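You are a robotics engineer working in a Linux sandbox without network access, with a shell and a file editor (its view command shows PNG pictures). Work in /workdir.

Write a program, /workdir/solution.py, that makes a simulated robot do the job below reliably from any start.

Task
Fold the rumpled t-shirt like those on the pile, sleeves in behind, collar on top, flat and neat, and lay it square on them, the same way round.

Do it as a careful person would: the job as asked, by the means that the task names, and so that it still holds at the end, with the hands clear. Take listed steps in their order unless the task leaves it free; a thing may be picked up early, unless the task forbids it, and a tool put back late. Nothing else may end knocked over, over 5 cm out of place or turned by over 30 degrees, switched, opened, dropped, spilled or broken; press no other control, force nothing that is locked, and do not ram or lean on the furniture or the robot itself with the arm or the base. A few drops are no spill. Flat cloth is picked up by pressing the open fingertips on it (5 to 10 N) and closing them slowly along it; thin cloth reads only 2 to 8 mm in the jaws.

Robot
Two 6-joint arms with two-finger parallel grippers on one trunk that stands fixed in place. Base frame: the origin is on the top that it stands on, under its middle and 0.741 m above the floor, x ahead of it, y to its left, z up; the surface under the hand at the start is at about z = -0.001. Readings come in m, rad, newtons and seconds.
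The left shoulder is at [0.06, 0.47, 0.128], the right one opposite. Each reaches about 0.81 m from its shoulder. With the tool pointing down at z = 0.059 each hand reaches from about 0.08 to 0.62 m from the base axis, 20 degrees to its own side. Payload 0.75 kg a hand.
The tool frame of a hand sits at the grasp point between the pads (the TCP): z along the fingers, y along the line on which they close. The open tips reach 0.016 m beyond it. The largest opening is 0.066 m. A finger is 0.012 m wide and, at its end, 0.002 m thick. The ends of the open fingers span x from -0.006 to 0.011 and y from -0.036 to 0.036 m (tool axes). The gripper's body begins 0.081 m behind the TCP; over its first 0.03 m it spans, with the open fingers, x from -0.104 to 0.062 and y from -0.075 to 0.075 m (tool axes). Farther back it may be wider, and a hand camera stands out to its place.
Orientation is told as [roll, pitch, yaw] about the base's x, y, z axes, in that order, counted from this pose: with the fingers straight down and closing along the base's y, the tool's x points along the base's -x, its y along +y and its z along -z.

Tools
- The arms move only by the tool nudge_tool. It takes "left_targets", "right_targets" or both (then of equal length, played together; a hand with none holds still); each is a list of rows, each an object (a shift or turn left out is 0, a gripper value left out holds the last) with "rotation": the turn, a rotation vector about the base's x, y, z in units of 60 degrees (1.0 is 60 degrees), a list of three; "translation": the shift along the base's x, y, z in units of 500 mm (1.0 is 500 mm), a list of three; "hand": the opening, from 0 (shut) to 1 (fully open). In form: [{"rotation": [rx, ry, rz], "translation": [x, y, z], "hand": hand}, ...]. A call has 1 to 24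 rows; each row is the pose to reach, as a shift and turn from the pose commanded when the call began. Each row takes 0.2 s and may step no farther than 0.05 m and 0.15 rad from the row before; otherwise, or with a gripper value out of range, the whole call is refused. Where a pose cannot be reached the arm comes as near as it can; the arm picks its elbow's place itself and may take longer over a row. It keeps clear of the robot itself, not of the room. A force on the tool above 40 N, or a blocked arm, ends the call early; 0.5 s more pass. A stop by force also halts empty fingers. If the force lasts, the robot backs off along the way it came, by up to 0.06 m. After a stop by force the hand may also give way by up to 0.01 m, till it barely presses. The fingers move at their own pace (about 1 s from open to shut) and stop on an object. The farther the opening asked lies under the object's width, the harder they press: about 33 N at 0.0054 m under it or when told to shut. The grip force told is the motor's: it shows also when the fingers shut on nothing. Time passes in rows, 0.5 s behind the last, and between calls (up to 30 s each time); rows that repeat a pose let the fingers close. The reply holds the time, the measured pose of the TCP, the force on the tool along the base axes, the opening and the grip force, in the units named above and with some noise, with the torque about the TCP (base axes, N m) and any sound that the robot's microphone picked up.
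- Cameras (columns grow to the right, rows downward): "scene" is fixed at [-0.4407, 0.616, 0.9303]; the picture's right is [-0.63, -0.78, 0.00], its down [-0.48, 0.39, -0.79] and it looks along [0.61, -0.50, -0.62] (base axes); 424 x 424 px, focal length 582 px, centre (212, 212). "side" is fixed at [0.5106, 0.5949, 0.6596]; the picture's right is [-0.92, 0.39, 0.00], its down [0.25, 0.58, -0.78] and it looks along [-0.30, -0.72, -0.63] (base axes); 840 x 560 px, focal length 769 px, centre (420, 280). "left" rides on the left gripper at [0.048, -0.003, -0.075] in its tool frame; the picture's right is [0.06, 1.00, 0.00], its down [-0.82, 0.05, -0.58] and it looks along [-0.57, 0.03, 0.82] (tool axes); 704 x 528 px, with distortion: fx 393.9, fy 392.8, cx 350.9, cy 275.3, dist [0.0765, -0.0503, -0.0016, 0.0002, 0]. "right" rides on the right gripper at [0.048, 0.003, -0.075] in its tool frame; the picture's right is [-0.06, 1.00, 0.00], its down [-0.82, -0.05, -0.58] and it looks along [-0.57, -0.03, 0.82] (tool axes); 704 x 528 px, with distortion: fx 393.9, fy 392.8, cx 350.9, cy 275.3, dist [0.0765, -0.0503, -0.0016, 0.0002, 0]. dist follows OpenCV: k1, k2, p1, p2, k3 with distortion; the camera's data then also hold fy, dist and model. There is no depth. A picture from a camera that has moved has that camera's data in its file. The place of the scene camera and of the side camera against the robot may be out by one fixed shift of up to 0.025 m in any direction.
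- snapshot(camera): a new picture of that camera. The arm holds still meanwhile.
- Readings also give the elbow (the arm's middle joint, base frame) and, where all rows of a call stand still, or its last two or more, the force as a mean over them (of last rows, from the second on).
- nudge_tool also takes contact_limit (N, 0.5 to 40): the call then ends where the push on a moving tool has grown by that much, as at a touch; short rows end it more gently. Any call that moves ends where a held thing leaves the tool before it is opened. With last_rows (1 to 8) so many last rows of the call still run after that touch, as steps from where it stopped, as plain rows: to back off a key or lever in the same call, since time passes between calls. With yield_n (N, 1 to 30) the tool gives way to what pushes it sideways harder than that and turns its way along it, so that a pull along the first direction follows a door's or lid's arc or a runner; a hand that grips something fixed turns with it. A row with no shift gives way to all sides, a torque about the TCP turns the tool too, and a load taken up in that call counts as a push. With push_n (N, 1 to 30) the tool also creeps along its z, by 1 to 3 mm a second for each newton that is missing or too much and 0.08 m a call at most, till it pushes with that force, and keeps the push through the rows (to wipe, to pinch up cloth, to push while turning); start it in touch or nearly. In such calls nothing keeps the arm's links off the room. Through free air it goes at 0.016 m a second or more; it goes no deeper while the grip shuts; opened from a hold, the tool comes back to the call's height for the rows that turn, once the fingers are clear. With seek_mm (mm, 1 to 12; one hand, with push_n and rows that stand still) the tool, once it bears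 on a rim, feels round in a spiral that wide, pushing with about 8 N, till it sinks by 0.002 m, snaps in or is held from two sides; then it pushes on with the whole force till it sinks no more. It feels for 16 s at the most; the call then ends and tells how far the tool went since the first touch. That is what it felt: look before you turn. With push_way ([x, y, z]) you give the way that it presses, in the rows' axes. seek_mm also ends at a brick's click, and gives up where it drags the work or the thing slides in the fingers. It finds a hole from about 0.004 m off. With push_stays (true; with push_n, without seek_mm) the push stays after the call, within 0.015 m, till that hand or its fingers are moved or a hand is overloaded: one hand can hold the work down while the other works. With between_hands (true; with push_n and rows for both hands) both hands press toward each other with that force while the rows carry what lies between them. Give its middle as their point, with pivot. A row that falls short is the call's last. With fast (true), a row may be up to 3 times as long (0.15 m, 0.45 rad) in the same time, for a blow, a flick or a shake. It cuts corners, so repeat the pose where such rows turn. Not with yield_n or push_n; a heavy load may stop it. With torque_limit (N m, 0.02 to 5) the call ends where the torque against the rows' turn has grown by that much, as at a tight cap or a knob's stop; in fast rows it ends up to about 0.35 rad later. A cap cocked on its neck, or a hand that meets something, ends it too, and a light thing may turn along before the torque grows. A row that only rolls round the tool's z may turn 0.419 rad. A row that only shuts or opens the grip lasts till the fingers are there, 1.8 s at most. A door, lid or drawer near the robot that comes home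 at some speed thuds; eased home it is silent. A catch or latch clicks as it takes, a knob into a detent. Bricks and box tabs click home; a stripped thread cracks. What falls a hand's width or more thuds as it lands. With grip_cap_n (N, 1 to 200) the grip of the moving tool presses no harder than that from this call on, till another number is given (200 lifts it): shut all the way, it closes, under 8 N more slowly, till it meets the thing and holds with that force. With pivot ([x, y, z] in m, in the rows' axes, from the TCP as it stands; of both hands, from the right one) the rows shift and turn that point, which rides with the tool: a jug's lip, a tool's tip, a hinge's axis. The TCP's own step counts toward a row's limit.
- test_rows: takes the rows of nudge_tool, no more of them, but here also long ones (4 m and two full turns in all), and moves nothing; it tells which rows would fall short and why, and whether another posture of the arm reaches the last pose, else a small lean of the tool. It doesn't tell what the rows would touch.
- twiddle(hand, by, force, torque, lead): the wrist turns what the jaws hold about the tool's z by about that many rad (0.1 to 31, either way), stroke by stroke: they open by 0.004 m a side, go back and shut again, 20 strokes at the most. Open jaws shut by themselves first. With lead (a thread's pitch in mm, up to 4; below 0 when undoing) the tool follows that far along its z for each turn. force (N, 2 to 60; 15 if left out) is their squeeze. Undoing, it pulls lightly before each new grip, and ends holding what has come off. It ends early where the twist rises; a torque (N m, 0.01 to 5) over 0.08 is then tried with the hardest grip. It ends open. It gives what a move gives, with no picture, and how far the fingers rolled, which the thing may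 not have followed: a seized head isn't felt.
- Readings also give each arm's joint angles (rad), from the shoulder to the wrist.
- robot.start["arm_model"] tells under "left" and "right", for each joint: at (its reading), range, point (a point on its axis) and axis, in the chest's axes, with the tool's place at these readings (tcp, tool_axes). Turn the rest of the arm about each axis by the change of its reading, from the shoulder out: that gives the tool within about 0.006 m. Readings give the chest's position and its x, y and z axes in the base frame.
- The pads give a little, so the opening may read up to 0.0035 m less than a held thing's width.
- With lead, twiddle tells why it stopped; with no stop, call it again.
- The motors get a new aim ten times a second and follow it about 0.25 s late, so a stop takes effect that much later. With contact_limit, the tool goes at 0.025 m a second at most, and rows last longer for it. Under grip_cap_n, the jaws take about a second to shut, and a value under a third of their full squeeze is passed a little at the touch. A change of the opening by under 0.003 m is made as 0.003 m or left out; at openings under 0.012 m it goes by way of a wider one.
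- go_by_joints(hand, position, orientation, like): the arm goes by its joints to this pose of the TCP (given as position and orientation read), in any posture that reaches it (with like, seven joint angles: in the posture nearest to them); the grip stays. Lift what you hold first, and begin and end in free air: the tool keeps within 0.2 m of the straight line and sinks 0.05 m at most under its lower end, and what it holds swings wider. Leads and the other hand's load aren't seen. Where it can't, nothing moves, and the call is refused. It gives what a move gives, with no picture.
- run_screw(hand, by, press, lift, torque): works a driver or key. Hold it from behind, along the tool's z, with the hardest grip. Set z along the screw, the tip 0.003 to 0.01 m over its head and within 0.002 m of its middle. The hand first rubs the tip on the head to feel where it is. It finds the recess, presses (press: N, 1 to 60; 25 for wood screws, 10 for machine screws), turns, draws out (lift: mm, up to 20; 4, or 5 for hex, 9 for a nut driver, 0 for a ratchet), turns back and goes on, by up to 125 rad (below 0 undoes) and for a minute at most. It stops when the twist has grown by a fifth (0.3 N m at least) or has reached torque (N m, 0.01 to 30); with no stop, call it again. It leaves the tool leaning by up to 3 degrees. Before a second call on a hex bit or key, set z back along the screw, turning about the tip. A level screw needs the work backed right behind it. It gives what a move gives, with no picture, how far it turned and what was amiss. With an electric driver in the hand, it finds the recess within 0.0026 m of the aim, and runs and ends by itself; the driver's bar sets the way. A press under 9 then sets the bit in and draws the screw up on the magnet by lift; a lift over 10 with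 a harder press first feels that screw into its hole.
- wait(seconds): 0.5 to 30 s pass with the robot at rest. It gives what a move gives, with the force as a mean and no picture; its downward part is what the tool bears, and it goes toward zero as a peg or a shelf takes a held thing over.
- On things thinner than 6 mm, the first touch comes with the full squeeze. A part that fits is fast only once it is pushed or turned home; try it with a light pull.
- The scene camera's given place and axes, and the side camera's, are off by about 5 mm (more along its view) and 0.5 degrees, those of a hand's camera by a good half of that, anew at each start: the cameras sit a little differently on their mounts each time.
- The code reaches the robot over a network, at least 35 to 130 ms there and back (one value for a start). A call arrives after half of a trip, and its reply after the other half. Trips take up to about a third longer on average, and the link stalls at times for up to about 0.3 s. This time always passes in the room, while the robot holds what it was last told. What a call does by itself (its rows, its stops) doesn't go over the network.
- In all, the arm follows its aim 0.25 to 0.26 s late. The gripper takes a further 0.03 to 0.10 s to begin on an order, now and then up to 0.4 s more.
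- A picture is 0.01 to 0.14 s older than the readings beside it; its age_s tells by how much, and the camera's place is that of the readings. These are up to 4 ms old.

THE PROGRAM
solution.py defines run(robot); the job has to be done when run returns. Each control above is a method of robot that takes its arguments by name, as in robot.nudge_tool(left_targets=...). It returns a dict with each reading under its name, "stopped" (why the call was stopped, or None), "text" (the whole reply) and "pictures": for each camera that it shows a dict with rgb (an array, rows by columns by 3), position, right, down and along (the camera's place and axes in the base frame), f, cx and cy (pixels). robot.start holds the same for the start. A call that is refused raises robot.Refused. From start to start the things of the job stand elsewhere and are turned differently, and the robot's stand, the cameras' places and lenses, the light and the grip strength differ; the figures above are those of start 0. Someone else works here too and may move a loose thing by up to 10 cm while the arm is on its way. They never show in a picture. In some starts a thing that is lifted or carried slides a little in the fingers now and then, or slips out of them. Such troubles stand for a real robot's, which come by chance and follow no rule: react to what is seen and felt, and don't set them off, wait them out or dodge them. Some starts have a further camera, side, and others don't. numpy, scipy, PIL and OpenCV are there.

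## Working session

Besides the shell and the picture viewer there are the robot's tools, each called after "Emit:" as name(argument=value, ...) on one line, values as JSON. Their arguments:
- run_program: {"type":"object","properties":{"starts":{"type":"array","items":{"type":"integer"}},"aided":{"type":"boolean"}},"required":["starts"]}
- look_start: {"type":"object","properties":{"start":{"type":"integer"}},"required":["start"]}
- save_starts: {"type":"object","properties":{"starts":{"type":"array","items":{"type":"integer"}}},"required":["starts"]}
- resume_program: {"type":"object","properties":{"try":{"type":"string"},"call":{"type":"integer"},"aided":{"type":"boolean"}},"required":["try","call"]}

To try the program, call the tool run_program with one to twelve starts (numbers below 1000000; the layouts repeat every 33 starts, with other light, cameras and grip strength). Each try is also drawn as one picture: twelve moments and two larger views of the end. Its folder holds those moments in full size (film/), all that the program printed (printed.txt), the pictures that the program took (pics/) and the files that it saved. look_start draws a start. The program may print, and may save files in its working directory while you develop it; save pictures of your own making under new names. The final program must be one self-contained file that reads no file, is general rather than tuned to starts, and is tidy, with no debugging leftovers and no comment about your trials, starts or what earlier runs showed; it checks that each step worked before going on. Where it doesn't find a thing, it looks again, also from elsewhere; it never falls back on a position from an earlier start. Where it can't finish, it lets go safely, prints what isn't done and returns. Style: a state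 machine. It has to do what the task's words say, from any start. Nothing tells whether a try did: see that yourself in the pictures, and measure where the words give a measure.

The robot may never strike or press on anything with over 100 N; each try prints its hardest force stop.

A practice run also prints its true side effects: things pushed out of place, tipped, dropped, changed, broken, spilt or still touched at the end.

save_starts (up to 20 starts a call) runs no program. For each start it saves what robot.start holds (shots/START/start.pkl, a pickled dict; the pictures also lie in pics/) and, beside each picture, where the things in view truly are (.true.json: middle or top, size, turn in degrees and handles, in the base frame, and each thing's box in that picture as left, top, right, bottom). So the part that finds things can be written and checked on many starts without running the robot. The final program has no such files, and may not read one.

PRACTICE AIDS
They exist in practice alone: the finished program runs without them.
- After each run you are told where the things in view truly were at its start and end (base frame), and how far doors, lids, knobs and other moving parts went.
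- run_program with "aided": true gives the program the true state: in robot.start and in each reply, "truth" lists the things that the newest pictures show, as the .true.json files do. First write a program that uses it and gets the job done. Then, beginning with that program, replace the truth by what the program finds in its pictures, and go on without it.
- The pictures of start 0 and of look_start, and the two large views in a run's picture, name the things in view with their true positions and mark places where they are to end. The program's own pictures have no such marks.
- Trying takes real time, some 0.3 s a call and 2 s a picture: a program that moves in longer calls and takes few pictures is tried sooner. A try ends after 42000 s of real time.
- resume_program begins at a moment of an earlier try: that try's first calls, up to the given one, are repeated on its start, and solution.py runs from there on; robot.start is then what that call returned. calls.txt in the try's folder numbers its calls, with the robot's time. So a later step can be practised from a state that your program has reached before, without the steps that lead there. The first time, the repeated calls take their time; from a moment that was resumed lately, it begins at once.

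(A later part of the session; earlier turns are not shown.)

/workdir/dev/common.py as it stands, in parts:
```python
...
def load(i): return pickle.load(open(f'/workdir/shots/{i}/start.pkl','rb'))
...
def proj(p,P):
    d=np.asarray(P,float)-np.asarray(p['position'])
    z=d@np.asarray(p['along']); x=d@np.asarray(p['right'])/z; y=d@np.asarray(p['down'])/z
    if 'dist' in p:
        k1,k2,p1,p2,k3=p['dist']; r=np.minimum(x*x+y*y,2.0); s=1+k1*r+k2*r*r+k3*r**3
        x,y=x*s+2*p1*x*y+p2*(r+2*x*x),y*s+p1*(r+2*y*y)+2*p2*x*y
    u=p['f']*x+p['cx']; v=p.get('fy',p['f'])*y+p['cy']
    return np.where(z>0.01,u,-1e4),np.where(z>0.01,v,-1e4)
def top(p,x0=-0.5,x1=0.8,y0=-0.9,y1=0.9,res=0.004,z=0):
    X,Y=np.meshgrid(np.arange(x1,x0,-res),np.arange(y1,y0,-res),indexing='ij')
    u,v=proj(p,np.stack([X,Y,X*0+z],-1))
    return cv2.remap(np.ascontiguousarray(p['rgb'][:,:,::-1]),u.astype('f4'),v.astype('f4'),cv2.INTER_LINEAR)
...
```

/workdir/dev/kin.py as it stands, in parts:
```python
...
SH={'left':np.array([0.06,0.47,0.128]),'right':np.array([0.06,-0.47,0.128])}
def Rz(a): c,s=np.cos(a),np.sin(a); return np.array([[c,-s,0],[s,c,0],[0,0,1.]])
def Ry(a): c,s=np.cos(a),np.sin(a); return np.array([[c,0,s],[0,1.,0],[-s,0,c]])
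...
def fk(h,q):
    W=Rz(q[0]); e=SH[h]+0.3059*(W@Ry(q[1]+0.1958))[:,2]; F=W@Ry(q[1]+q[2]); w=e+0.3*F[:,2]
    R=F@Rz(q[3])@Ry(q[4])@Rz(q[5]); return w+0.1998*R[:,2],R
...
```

View /workdir/pics/m.png

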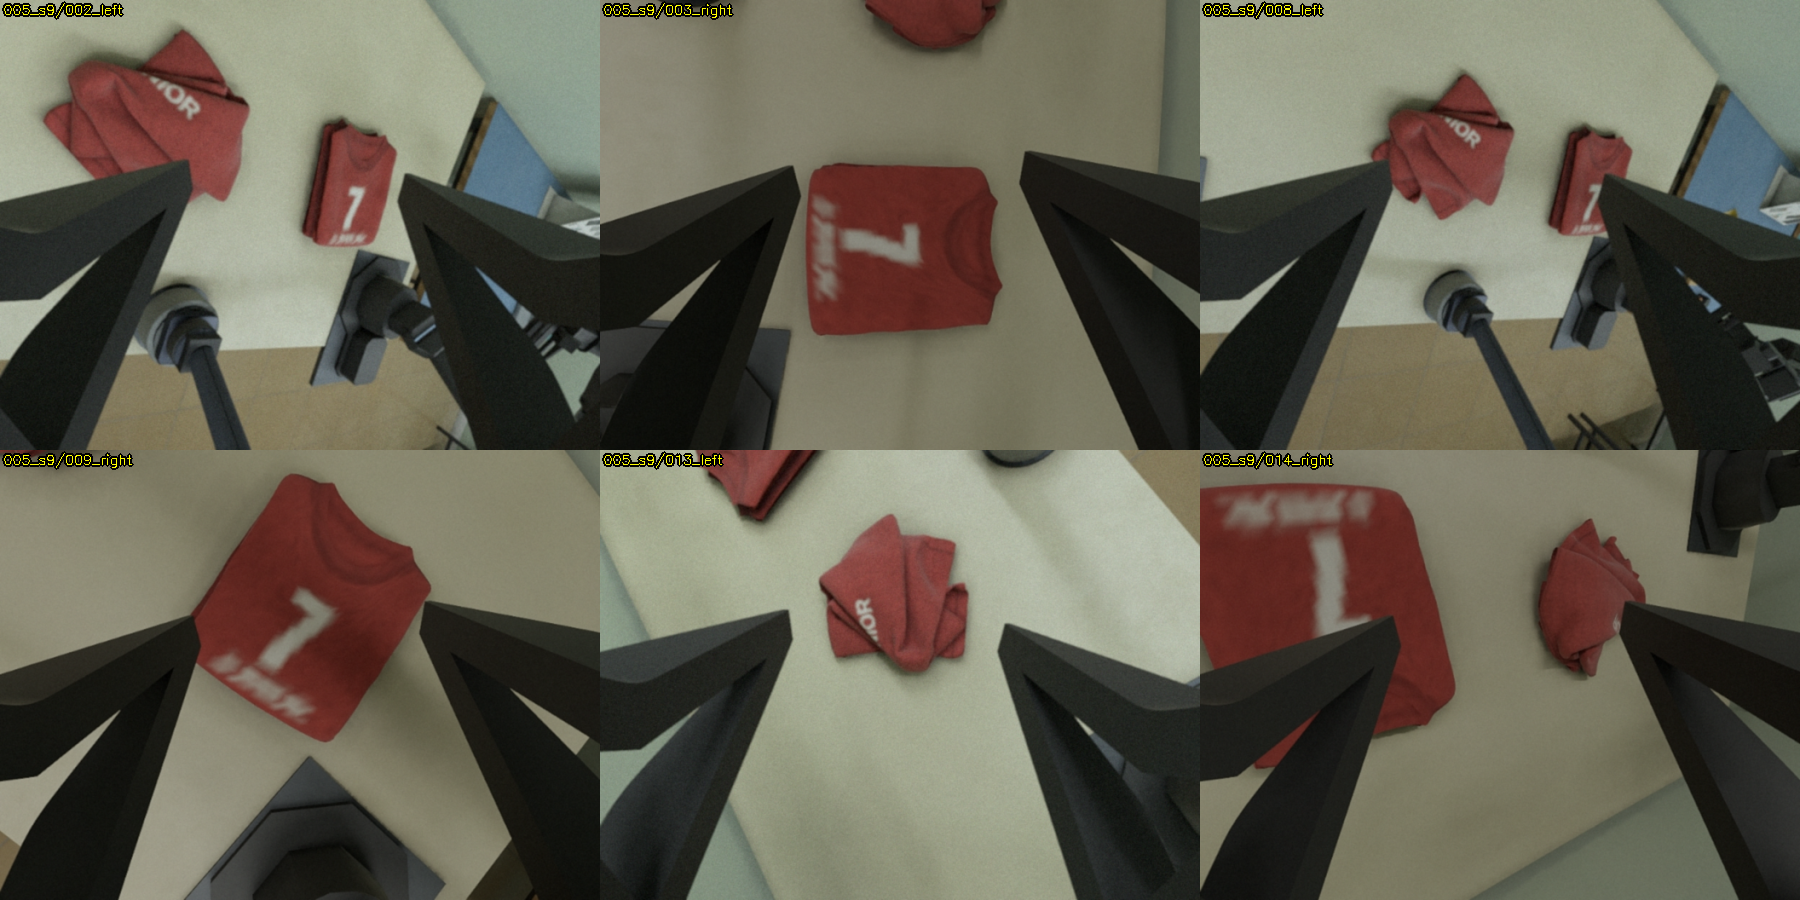

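```bash
cd /workdir/dev; cat > cal1.py <<'EOF'
from common import *; from kin import *
import sys
from scipy.optimize import least_squares
def fmask():
    m=np.full((528,704),255,np.uint8)
    cv2.fillPoly(m,[np.array([[0,215],[230,160],[250,230],[140,528],[0,528]]),np.array([[704,175],[475,145],[460,230],[565,528],[704,528]])],0); return m
def feats(p):
    res=0.001; x0,x1,y0,y1=-0.1,0.5,-0.45,0.45
    im=top(p,x0,x1,y0,y1,res,0.035); q=dict(p); q['rgb']=np.repeat((fmask() if 'dist' in p else np.full(p['rgb'].shape[:2],255,np.uint8))[...,None],3,2)
    m=cv2.erode(top(q,x0,x1,y0,y1,res,0.035)[...,0],np.ones((15,15),np.uint8))
    g=np.log(cv2.GaussianBlur(im[...,1].astype('f4'),(0,0),1.0)+10); g=np.clip((g-2.5)*80,0,255).astype('u1')
    red=(im[...,2]>1.6*im[...,1].astype(int)+5).astype('u1'); m[cv2.dilate(red,np.ones((25,25),'u1'))==0]=0
    k,d=cv2.SIFT_create(400,contrastThreshold=0.015).detectAndCompute(g,m)
    if d is None: return None
    P=np.array([[x1-a.pt[1]*res,y1-a.pt[0]*res,0.035] for a in k]); D=P-p['position']; D/=np.linalg.norm(D,axis=1)[:,None]
    return P,D,d,np.array([a.angle for a in k]),np.array([a.size for a in k])
def matches(pics):
    F=[feats(p) for p in pics]; M=[]; bf=cv2.BFMatcher()
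    for i in range(len(F)):
        for j in range(i):
            if F[i] is None or F[j] is None or len(F[j][0])<2: continue
            L=[]
            for a,b in bf.knnMatch(F[i][2],F[j][2],k=2):
                u,v=a.queryIdx,a.trainIdx
                if a.distance<0.75*b.distance and np.linalg.norm(F[i][0][u]-F[j][0][v])<0.1 and abs((F[i][3][u]-F[j][3][v]+180)%360-180)<25 and 0.75<F[i][4][u]/F[j][4][v]<1.33 and F[i][4][u]<16: L.append((i,j,*F[i][1][u],*F[j][1][v]))
            if len(L)>=6: M+=L
    return np.array(M)
if __name__=='__main__':
  for s in (6,5,17,18,9,13):
    pics,tr=pickle.load(open(f'../runs/005_start{s}/cal.pkl','rb')); M=matches(pics); print(s,len(M),np.bincount(M[:,:2].astype(int).ravel()))
    for p in pics: del p['rgb']
    pickle.dump((pics,tr,M),open(f'../runs/005_start{s}/m.pkl','wb'))
EOF
time python3 cal1.py
cat > cal2.py <<'EOF'
from common import *; from kin import *
from scipy.optimize import least_squares
import sys
np.set_printoptions(precision=2,suppress=True,linewidth=170)
def torq(h,q):
    def U(q):
        W=Rz(q[0]); e=0.3059*(W@Ry(q[1]+0.1958))[2,2]; F=W@Ry(q[1]+q[2]); w=e+0.3*F[2,2]; R=F@Rz(q[3])@Ry(q[4])@Rz(q[5])
        return 9.81*(0.8*0.65*e+0.75*(e+0.17*F[2,2])+0.75*(w+0.095*R[2,2]-0.008*R[2,0]))
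    return np.array([-(U(q+1e-4*d)-U(q))/1e-4 for d in np.eye(6)])
def poses(pics,x,mode):
    C=[];Rs=[]
    for i,p in enumerate(pics):
        h=p['h']
        if h in SH:
            a=x[:24] if h=='left' else x[24:48]
            dq=a[:6].copy()
            if mode>=1: dq+=a[12:18]*p['tau']
            if mode>=2: dq+=a[18:24]*np.tanh((p['qc']-p['q'])/0.002)
            if mode==3: dq+=x[60+6*i:66+6*i]
            t,R=fk(h,p['q']+dq); t0,R0=p['fk']
            C.append(t+R@(R0.T@(p['position']-t0)+a[9:12])); Rs.append(R@Rot.from_rotvec(a[6:9]).as_matrix()@R0.T)
        else:
            a=x[48:54] if h=='scene' else x[54:60]
            C.append(p['position']+a[:3]); Rs.append(Rot.from_rotvec(a[3:]).as_matrix())
    return np.array(C),np.array(Rs)
def resid(pics,M,x,mode):
    C,R=poses(pics,x,mode); i,j=M[:,0].astype(int),M[:,1].astype(int)
    a=np.einsum('nij,nj->ni',R[i],M[:,2:5]); b=np.einsum('nij,nj->ni',R[j],M[:,5:8])
    a=a/a[:,2:]; b=b/b[:,2:]
    A=C[i]-a*C[i][:,2:]; B=C[j]-b*C[j][:,2:]; d=(A-B)[:,:2]; e=(a-b)[:,:2]
    z=np.clip(-(d*e).sum(1)/(e*e).sum(1),-0.02,0.075); r=d+e*z[:,None]
    return r,A+a*z[:,None]
if __name__=='__main__':
 for s in (6,5,17,18,9,13):
    pics,tr,M=pickle.load(open(f'../runs/005_start{s}/m.pkl','rb')); M=M[::2]
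    for p in pics:
        if p['h'] in SH: p['fk']=fk(p['h'],p['q']); p['tau']=torq(p['h'],p['q'])
    sig=np.array(([0.04]*6+[0.006]*3+[0.003]*3+[0.01,0.01,0.01,0.05,0.05,0.05]+[0.005]*6)*2+([0.012]*3+[0.009]*3)*2)
    x=np.zeros(60)
    for mode,sc in ((0,0.02),(0,0.003),(1,0.002),(2,0.002)):
        def f(x):
            r,_=resid(pics,M,x,mode); n=np.linalg.norm(r,axis=1)[:,None]+1e-9
            return np.r_[(r/n*np.sqrt(np.log1p((n/sc)**2))).ravel()*0.5,x/sig]
        x=least_squares(f,x,x_scale=sig,max_nfev=15).x
        r,P=resid(pics,M,x,mode); print(s,mode,'res mm',1e3*np.percentile(np.linalg.norm(r,axis=1),[50,75,90]))
    for a in (x[:24],x[24:48]): print('  off',np.degrees(a[:6]),'cam',np.degrees(a[6:9]),1e3*a[9:12],'flex',np.degrees(a[12:18]),'bl',np.degrees(a[18:]))
    c=np.array(tr[1]['centre']); on=np.linalg.norm(P[:,:2]-c[:2],axis=1)<0.07
    print('  fixed',1e3*x[48:51],np.degrees(x[51:54]),1e3*x[54:57],np.degrees(x[57:]),'pile z',np.median(P[on,2]),tr[1]['foot_top_z'])
EOF
time python3 cal2.py
```

```text
6 4359 [586 127 451 233 373 133 199 297 376 300 383 136 153 285 480 209 175 144
 428 176 271 123 242 225 546  44 530 143  98 157 197 196  65 237]
5 7096 [775  93 477 224 402 178 732 271 840 160 860 448 609 213 757  50 386 381
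 578 207 472  60 583 157 706 288 943 102 861  79 546  78  23 653]
17 4220 [127 463 335 368 104 385 223 274 343 292 171 336  98 251 193 255 267 352
  28 262 297 218 272 362  36 502 184 213  93 250 354 381  21 130]
18 8663 [420 856 590 538 341 583 187 717 366 464 399 618 401 845 218 724 420 476
 369 795 109 902 453 594 144 776 469 460 500 890 422 563 107 610]
9 5275 [649 147 437 142 524 164 511 126 646  30 581 123 447 181 601  54 474 221
 577 167 528  85 414 131 444  60 565  29 459 125 203  24 470 211]
13 7577 [503 725 605 381 428 407 473 705 384 414 449 618 444 806 136 397 107 424
 464 464 536 686 438 749 207 663 217 442 549 469 336 304 107 117]
6 0 res mm [1.01 2.04 4.64]
6 0 res mm [0.56 1.37 3.82]
6 1 res mm [0.53 1.31 3.74]
6 2 res mm [0.51 1.31 3.78]
  off [-1.6   0.42 -0.93  3.15 -1.08 -1.87] cam [-0.3  -0.16 -0.01] [ 2.2  -3.03  1.75] flex [-0.   -0.   -0.02  0.42  0.3  -0.39] bl [-0.03  0.04 -0.01  0.02 -0.02 -0.03]
  off [-0.81 -0.52  0.13 -0.42  0.95  2.96] cam [ 0.03 -0.26  0.06] [ 1.93  1.12 -0.61] flex [-0.    0.02  0.03 -0.1   0.16  1.01] bl [-0.02  0.02  0.01 -0.02 -0.02 -0.  ]
  fixed [  2.46 -11.97   3.75] [-0.11 -0.18 -0.46] [ 5.23 -0.45 11.05] [-0.23 -0.45 -0.46] pile z 0.033569277595031644 [0.02, 0.041]
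5 0 res mm [0.75 1.44 2.5 ]
5 0 res mm [0.45 0.92 2.08]
5 1 res mm [0.43 0.9  2.08]
5 2 res mm [0.42 0.89 2.08]
  off [-0.54 -0.13  0.15  1.59  0.22  1.74] cam [-0.05 -0.15  0.05] [ 3.29 -1.47 -0.15] flex [ 0.   -0.01 -0.    0.32  0.01  0.45] bl [-0.01  0.   -0.06 -0.01 -0.04 -0.01]
  off [ 0.5   0.8  -0.61 -1.17  0.15  4.23] cam [-0.18 -0.11  0.09] [-0.02  1.1   0.63] flex [-0.   -0.05  0.09  0.29  0.13 -0.03] bl [ 0.03 -0.    0.01  0.05 -0.01 -0.02]
  fixed [ 1.1  -0.86  3.48] [-0.16 -0.16  0.08] [ 4.3  -4.23  6.05] [-0.22 -0.07 -0.09] pile z 0.025486152958530236 [0.013, 0.034]
17 0 res mm [0.67 1.35 3.04]
17 0 res mm [0.43 1.01 2.81]
17 1 res mm [0.41 0.96 2.81]
17 2 res mm [0.41 0.94 2.74]
  off [ 0.32 -0.13  0.37 -2.43 -0.26  2.42] cam [-0.19 -0.06  0.05] [0.32 0.03 0.85] flex [ 0.    0.02 -0.04  0.07 -0.21  0.25] bl [-0.01  0.02  0.02  0.01 -0.03  0.01]
  off [-0.26 -0.07  0.31 -1.12  2.5   0.08] cam [-0.05 -0.2   0.  ] [-2.86 -0.73  0.85] flex [-0.    0.01 -0.    0.01  0.02  0.66] bl [ 0.01 -0.06 -0.03 -0.01  0.01 -0.01]
  fixed [ 1.77 -0.87 -2.3 ] [-0.04 -0.08  0.01] [ 1.62 -2.22  3.5 ] [-0.21  0.05  0.02] pile z 0.03380735847160542 [0.02, 0.04]
18 0 res mm [0.86 1.63 3.09]
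18 0 res mm [0.46 0.95 2.31]
18 1 res mm [0.41 0.91 2.32]
18 2 res mm [0.41 0.9  2.31]
  off [-0.43  0.56 -0.96  1.99  0.64  3.17] cam [-0.51 -0.18  0.07] [-0.41  0.22  2.85] flex [-0.   -0.03  0.12 -0.24 -0.28 -0.69] bl [-0.01  0.06  0.   -0.   -0.04 -0.05]
  off [ 0.29  0.38 -0.72 -0.66  0.06 -1.35] cam [ 0.12  0.13 -0.03] [ 4.92  0.59 -3.65] flex [ 0.   -0.02 -0.01  0.11  0.2   0.53] bl [-0.   -0.03 -0.02 -0.01  0.01 -0.03]
  fixed [ 5.53 -8.64  9.45] [-0.06  0.1   0.37] [10.65 -6.81  7.6 ] [-0.   -0.08  0.66] pile z 0.02773894139114839 [0.013, 0.034]
9 0 res mm [0.97 2.01 4.06]
9 0 res mm [0.54 1.32 3.58]
9 1 res mm [0.53 1.31 3.54]
9 2 res mm [0.53 1.31 3.51]
  off [-0.98  0.12 -0.04  2.43  0.79 -1.99] cam [ 0.   -0.16 -0.06] [ 2.19  1.17 -1.87] flex [ 0.    0.03  0.02  0.36  0.44 -0.28] bl [ 0.01  0.06  0.03  0.01  0.02 -0.02]
  off [-0.1   0.36  0.33  0.07  0.94  4.68] cam [-0.04 -0.03  0.13] [-0.84 -2.58  1.37] flex [-0.    0.   -0.05  0.05  0.3  -0.21] bl [ 0.04 -0.04  0.01  0.01  0.03  0.05]
  fixed [4.82 2.06 9.95] [-0.37  0.02 -0.08] [ 7.48 -1.32  0.99] [ 0.14 -0.27 -0.13] pile z 0.02935110067023805 [0.017, 0.038]
13 0 res mm [0.65 1.22 2.4 ]
13 0 res mm [0.42 0.94 2.15]
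13 1 res mm [0.4  0.9  2.09]
13 2 res mm [0.39 0.89 2.07]
  off [-0.13 -0.02 -0.6   0.25  0.33 -3.87] cam [-0.37  0.19 -0.09] [-1.62  0.23  2.6 ] flex [-0.    0.01  0.04 -0.18 -0.14 -1.36] bl [ 0.   -0.05 -0.01 -0.01 -0.04 -0.03]
  off [-0.44 -0.28 -0.28  0.94  0.54 -0.95] cam [-0.18 -0.34 -0.02] [ 1.67  0.93 -0.14] flex [-0.    0.03  0.04 -0.02 -0.26  0.42] bl [ 0.    0.01  0.   -0.01 -0.02 -0.  ]
  fixed [-0.46 -5.31  5.86] [-0.09  0.14  0.07] [-0.65  5.49  2.77] [ 0.19  0.13 -0.25] pile z 0.033430229958296066 [0.018, 0.039]
real	0m23.951s
user	0m22.487s
sys	0m5.552s

real	0m20.921s
user	0m38.287s
sys	0m0.236s
```

```bash
cd /workdir
cd dev; python3 -c "
from cal2 import *
D=[]
for s in (6,5,17,18,9,13):
    pics,tr,M=pickle.load(open(f'../runs/005_start{s}/m.pkl','rb'))
    for h in SH:
        P=[p for p in pics if p['h']==h]
        E=np.array([(b['qc']-b['q']) for a,b in zip(P,P[1:])]); S=np.array([np.sign(b['qc']-a['qc']) for a,b in zip(P,P[1:])]); T=np.array([torq(h,b['q']) for b in P[1:]])
        o=[]
        for j in range(6):
            A=np.c_[S[:,j],np.ones(len(S))]; c=np.linalg.lstsq(A,E[:,j],rcond=None)[0]; o.append([*c,np.std(A@c-E[:,j])])
        o=np.array(o)*1e3
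        print(s,h,'fric',o[:,0],'bias',o[:,1],'res',o[:,2])
"
```

```text
6 left fric [ 5.63 10.69  4.5  14.18 13.86 -0.53] bias [ -1.97 -11.     7.5   -1.32 -17.03   2.4 ] res [ 7.    7.66 10.64  9.37  9.22 11.2 ]
6 right fric [11.13  6.69  9.37 13.29  8.14  3.96] bias [  9.25 -16.77  20.74  -1.98 -22.85   2.28] res [ 8.17  9.62 12.8  12.07 12.2  17.23]
5 left fric [ 9.01  7.55 -1.15 13.55  2.19 -4.77] bias [ -2.82 -17.98  21.22  -1.35 -20.63   1.97] res [ 6.86  9.71  9.22 15.46 13.93 13.44]
5 right fric [ 15.91   6.35   6.    17.65   8.61 -12.62] bias [ 11.08 -13.27  18.93  -8.75 -20.18   7.27] res [ 7.38  8.75 11.09 17.71  9.72 19.15]
17 left fric [ 6.91  1.21  4.5  15.17  3.    2.1 ] bias [  0.39 -11.78  16.06  -2.15 -19.37   2.62] res [11.1  10.71 12.37 16.01 16.41 17.7 ]
17 right fric [ 6.8   8.99  9.43 12.31 10.89  0.1 ] bias [  2.7  -11.63  17.36  -4.45 -20.76   0.04] res [ 7.67  7.97 11.39 16.39 13.5  19.88]
18 left fric [ 5.18  9.21  0.48  6.56  7.4  -3.42] bias [ -3.74 -12.62  30.92  -0.85 -41.52   8.63] res [13.65 16.31 16.69 24.37 23.93 22.33]
18 right fric [10.39  8.63 12.75 19.31  9.35  3.08] bias [  1.35 -10.84  13.89   2.11 -17.18  -5.74] res [ 8.82  7.58 10.75 15.35 15.56 18.64]
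9 left fric [ 7.05  8.69  8.17 13.27  4.82 -9.1 ] bias [  1.59 -13.47  17.2   -9.71 -20.53  14.29] res [10.79  8.2   8.93 23.08 11.74 13.38]
9 right fric [ 8.05  0.49  3.7   9.31 -4.11 -0.38] bias [ 8.67 -6.43 10.31 -9.08 -9.78 11.62] res [ 8.2  10.94 11.2  12.96 11.74 16.23]
13 left fric [ 3.41  6.8   1.76  7.61  3.2  -2.73] bias [ -4.44 -21.67  29.92  -1.7  -27.94   3.47] res [12.12 12.21 11.37 19.33 13.8  17.36]
13 right fric [ 8.49  8.2   9.81 10.35  8.25  1.54] bias [ -1.56  -9.13   6.4    5.37 -11.36  -5.63] res [ 6.52  5.06  8.34 14.21 10.99 13.66]
```

```bash
cd /workdir/dev; python3 -c "
from cal2 import *
np.set_printoptions(precision=1)
for s in (6,):
    pics,tr,M=pickle.load(open(f'../runs/005_start{s}/m.pkl','rb'))
    for h in SH:
        P=[p for p in pics if p['h']==h]
        for a,b in zip(P,P[1:]):
            p,R=fk(h,b['q']); pc,Rc=fk(h,b['qc'])
            print(h,(p-pc)*1e3,np.degrees(Rot.from_matrix(Rc.T@R).as_rotvec()),(b['q']-b['qc'])*1e3,(b['qc']-a['qc']))
"
```

```text
left [ 1.6 -0.6 -2.1] [ 1.7 -1.  -0.4] [ 14.7  20.8 -23.8 -21.8  34.1  13.6] [-0.1 -0.1  0.2  0.1 -0.3  0.2]
left [-0.9  1.2 -1.5] [-0.7 -1.  -0. ] [-10.7   2.5  -5.2  19.    8.   -6.2] [ 0.8  0.   0.  -0.8  0.6 -3.4]
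left [-0.7  2.7 -3.7] [ 1.3 -2.  -0.9] [  4.4  16.1 -14.3   2.3  41.6 -12.1] [-0.3  0.1 -0.1  0.4 -0.4  4.3]
left [ 1.1  1.5 -1.1] [-0.  -1.4 -0.1] [ -7.9  -0.7  -5.8  26.2   2.5 -12.7] [-0.   0.   0.  -0.3  0.2 -4.3]
left [-2.9 -0.5 -1.3] [ 1.5 -0.5 -0.4] [  2.5   5.8   2.8 -18.6  13.8 -10.8] [ 0.2  0.3 -0.4  0.5  0.5  2.8]
left [ 2.6 -4.3 -6.3] [ 1.2  1.3 -0.2] [ 10.3  22.9  -2.9 -14.8   9.9   2.3] [-0.5 -0.1 -0.3  0.   0.  -0.9]
left [ 0.7 -1.   0.5] [ 1.8 -0.7 -0.6] [ 19.   20.7 -23.8 -27.1  27.7  13.3] [-0.  -0.4  1.   0.3 -0.7  1. ]
left [-0.3 -0.2  2.2] [ 0.2 -1.5  0.4] [ -9.4 -12.3  -9.9  18.4  -5.3 -14. ] [ 0.9  0.5  0.1 -1.   0.3 -2.4]
left [ 0.8 -2.  -7.7] [ 0.9 -2.8 -0.5] [  2.4  30.5 -17.6  -2.7  38.7  -7.6] [-1.  -0.3 -0.6  1.  -0.1  4. ]
left [-0.3  0.6  1.8] [-0.1 -0.9  0.1] [  1.3 -10.7  -1.7   4.4  -4.9  -3.5] [ 1.1  0.2  0.4 -0.9  0.5 -3.2]
left [-1.2  2.8  1.7] [-0.2 -0.1 -0.1] [-0.4 -9.8  4.8  4.   6.1 -4.3] [-0.8  0.1  0.   0.4 -0.5 -0.5]
left [0.  0.9 0.2] [ 1.5 -0.7 -0.6] [ 12.6  13.6 -20.3 -20.   33.6   9.4] [-0.2 -0.5  0.1  0.4 -0.4  2.5]
left [-0.5  0.5 -0.8] [ 1.  -0.2  0.7] [ 13.4   4.2  -2.8 -17.1   8.3  19.7] [-0.1  0.1 -0.5  0.2  0.8 -0.8]
left [-1.4  0.9  2. ] [ 0.9 -1.2 -0.1] [ -2.4   7.4 -22.4  16.8  34.4 -18.9] [ 0.5  0.2  0.4 -0.8 -0.9  2. ]
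left [-0.4  0.5 -6.2] [-0.6  0.2 -0.9] [-3.3  0.6 16.7  8.2 -6.8 -4.9] [ 0.1  0.  -0.2 -0.2  0.6 -3.5]
right [ 0.4 -3.2 -1.9] [-0.4 -2.4  0.8] [-20.8  16.8 -13.9  16.6  39.9  -9.9] [ 0.8  0.1 -0.1 -0.9 -0.2 -4.5]
right [ 1.3 -0.1 -0.6] [ 0.8 -1.2  0.2] [ 11.2   6.7 -16.6 -25.9   3.2  14.1] [-0.7  0.2 -0.4  0.9  0.5  4. ]
right [ 1.9 -1.9 -1.4] [-0.6 -2.   1.1] [-10.2  25.8 -25.1   7.   40.2  11. ] [ 0.   0.3 -0.3 -0.5  0.  -3.9]
right [3.3 0.4 1.1] [-0.7 -2.1  0.1] [-21.8  32.  -38.6  18.5  50.4 -20.2] [ 0.5 -0.3  0.4 -0.2 -0.5  0.1]
right [-0.9 -1.1 -1.2] [-1.3 -1.1 -0.3] [-12.3  10.5  -4.6  17.9  21.4 -15.7] [-0.2  0.2 -0.2 -0.   0.4  0.9]
right [ 1.9  0.4 -2.6] [ 0.8 -1.5  0.6] [  6.   24.6 -34.7 -13.9  26.6  18.3] [-0.3  0.4 -0.5  0.8  0.2  3.8]
right [5.8 1.4 1.3] [ 0.9 -1.5  1.1] [ 11.6  34.  -48.9 -15.4  22.8  32.3] [-0.3 -0.3  0.6 -0.1  0.  -0.2]
right [ 2.4  1.3 -4.4] [-1.9 -0.2 -0. ] [-22.   17.9  -4.4  20.8   9.3 -12. ] [ 1.3 -0.  -0.3 -1.2  0.1 -2.9]
right [2.  0.2 4. ] [ 0.2 -0.9 -0.4] [ -3.2  -8.1 -10.7   0.3   1.2  -0.9] [-0.9  0.4  0.2  0.7  0.1  1. ]
right [ 2.7 -0.7 -4.5] [-2.2 -0.5  0.6] [-20.4  22.8  -7.7  16.1  22.8  -7.6] [ 0.5 -0.5 -0.1 -0.5 -0.3 -1.4]
right [3.9 0.4 2.6] [ 0.5 -1.5 -0.3] [ 16.4  22.3 -35.9 -21.9  10.5   9.3] [-0.8 -0.2  0.3  0.8  0.1  3.1]
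right [ 1.1 -4.3 -2.3] [-1.5 -0.7  1. ] [-20.5   7.4   0.7  19.5  23.2  -8.1] [ 0.8  0.4 -0.1 -0.5 -0.6 -3.2]
right [ 2.1 -0.1  0.6] [-1.3 -0.7 -0.4] [-26.8  11.4 -16.5  34.8  18.5 -42.3] [ 0.3 -0.3  0.1 -0.4 -0.1  0.3]
right [-1.  -1.4 -1.6] [-0.3  0.1 -0.5] [ -2.5  -3.    8.6   4.7  -0.1 -12.5] [-0.3  0.2 -0.2  0.4  0.3  0.6]
right [ 3.9  3.1 -1.3] [-1.2  0.1  0.6] [-12.1  23.8 -16.   16.8  12.    6. ] [-0.2 -0.1 -0.5 -0.   0.6 -0.3]
```

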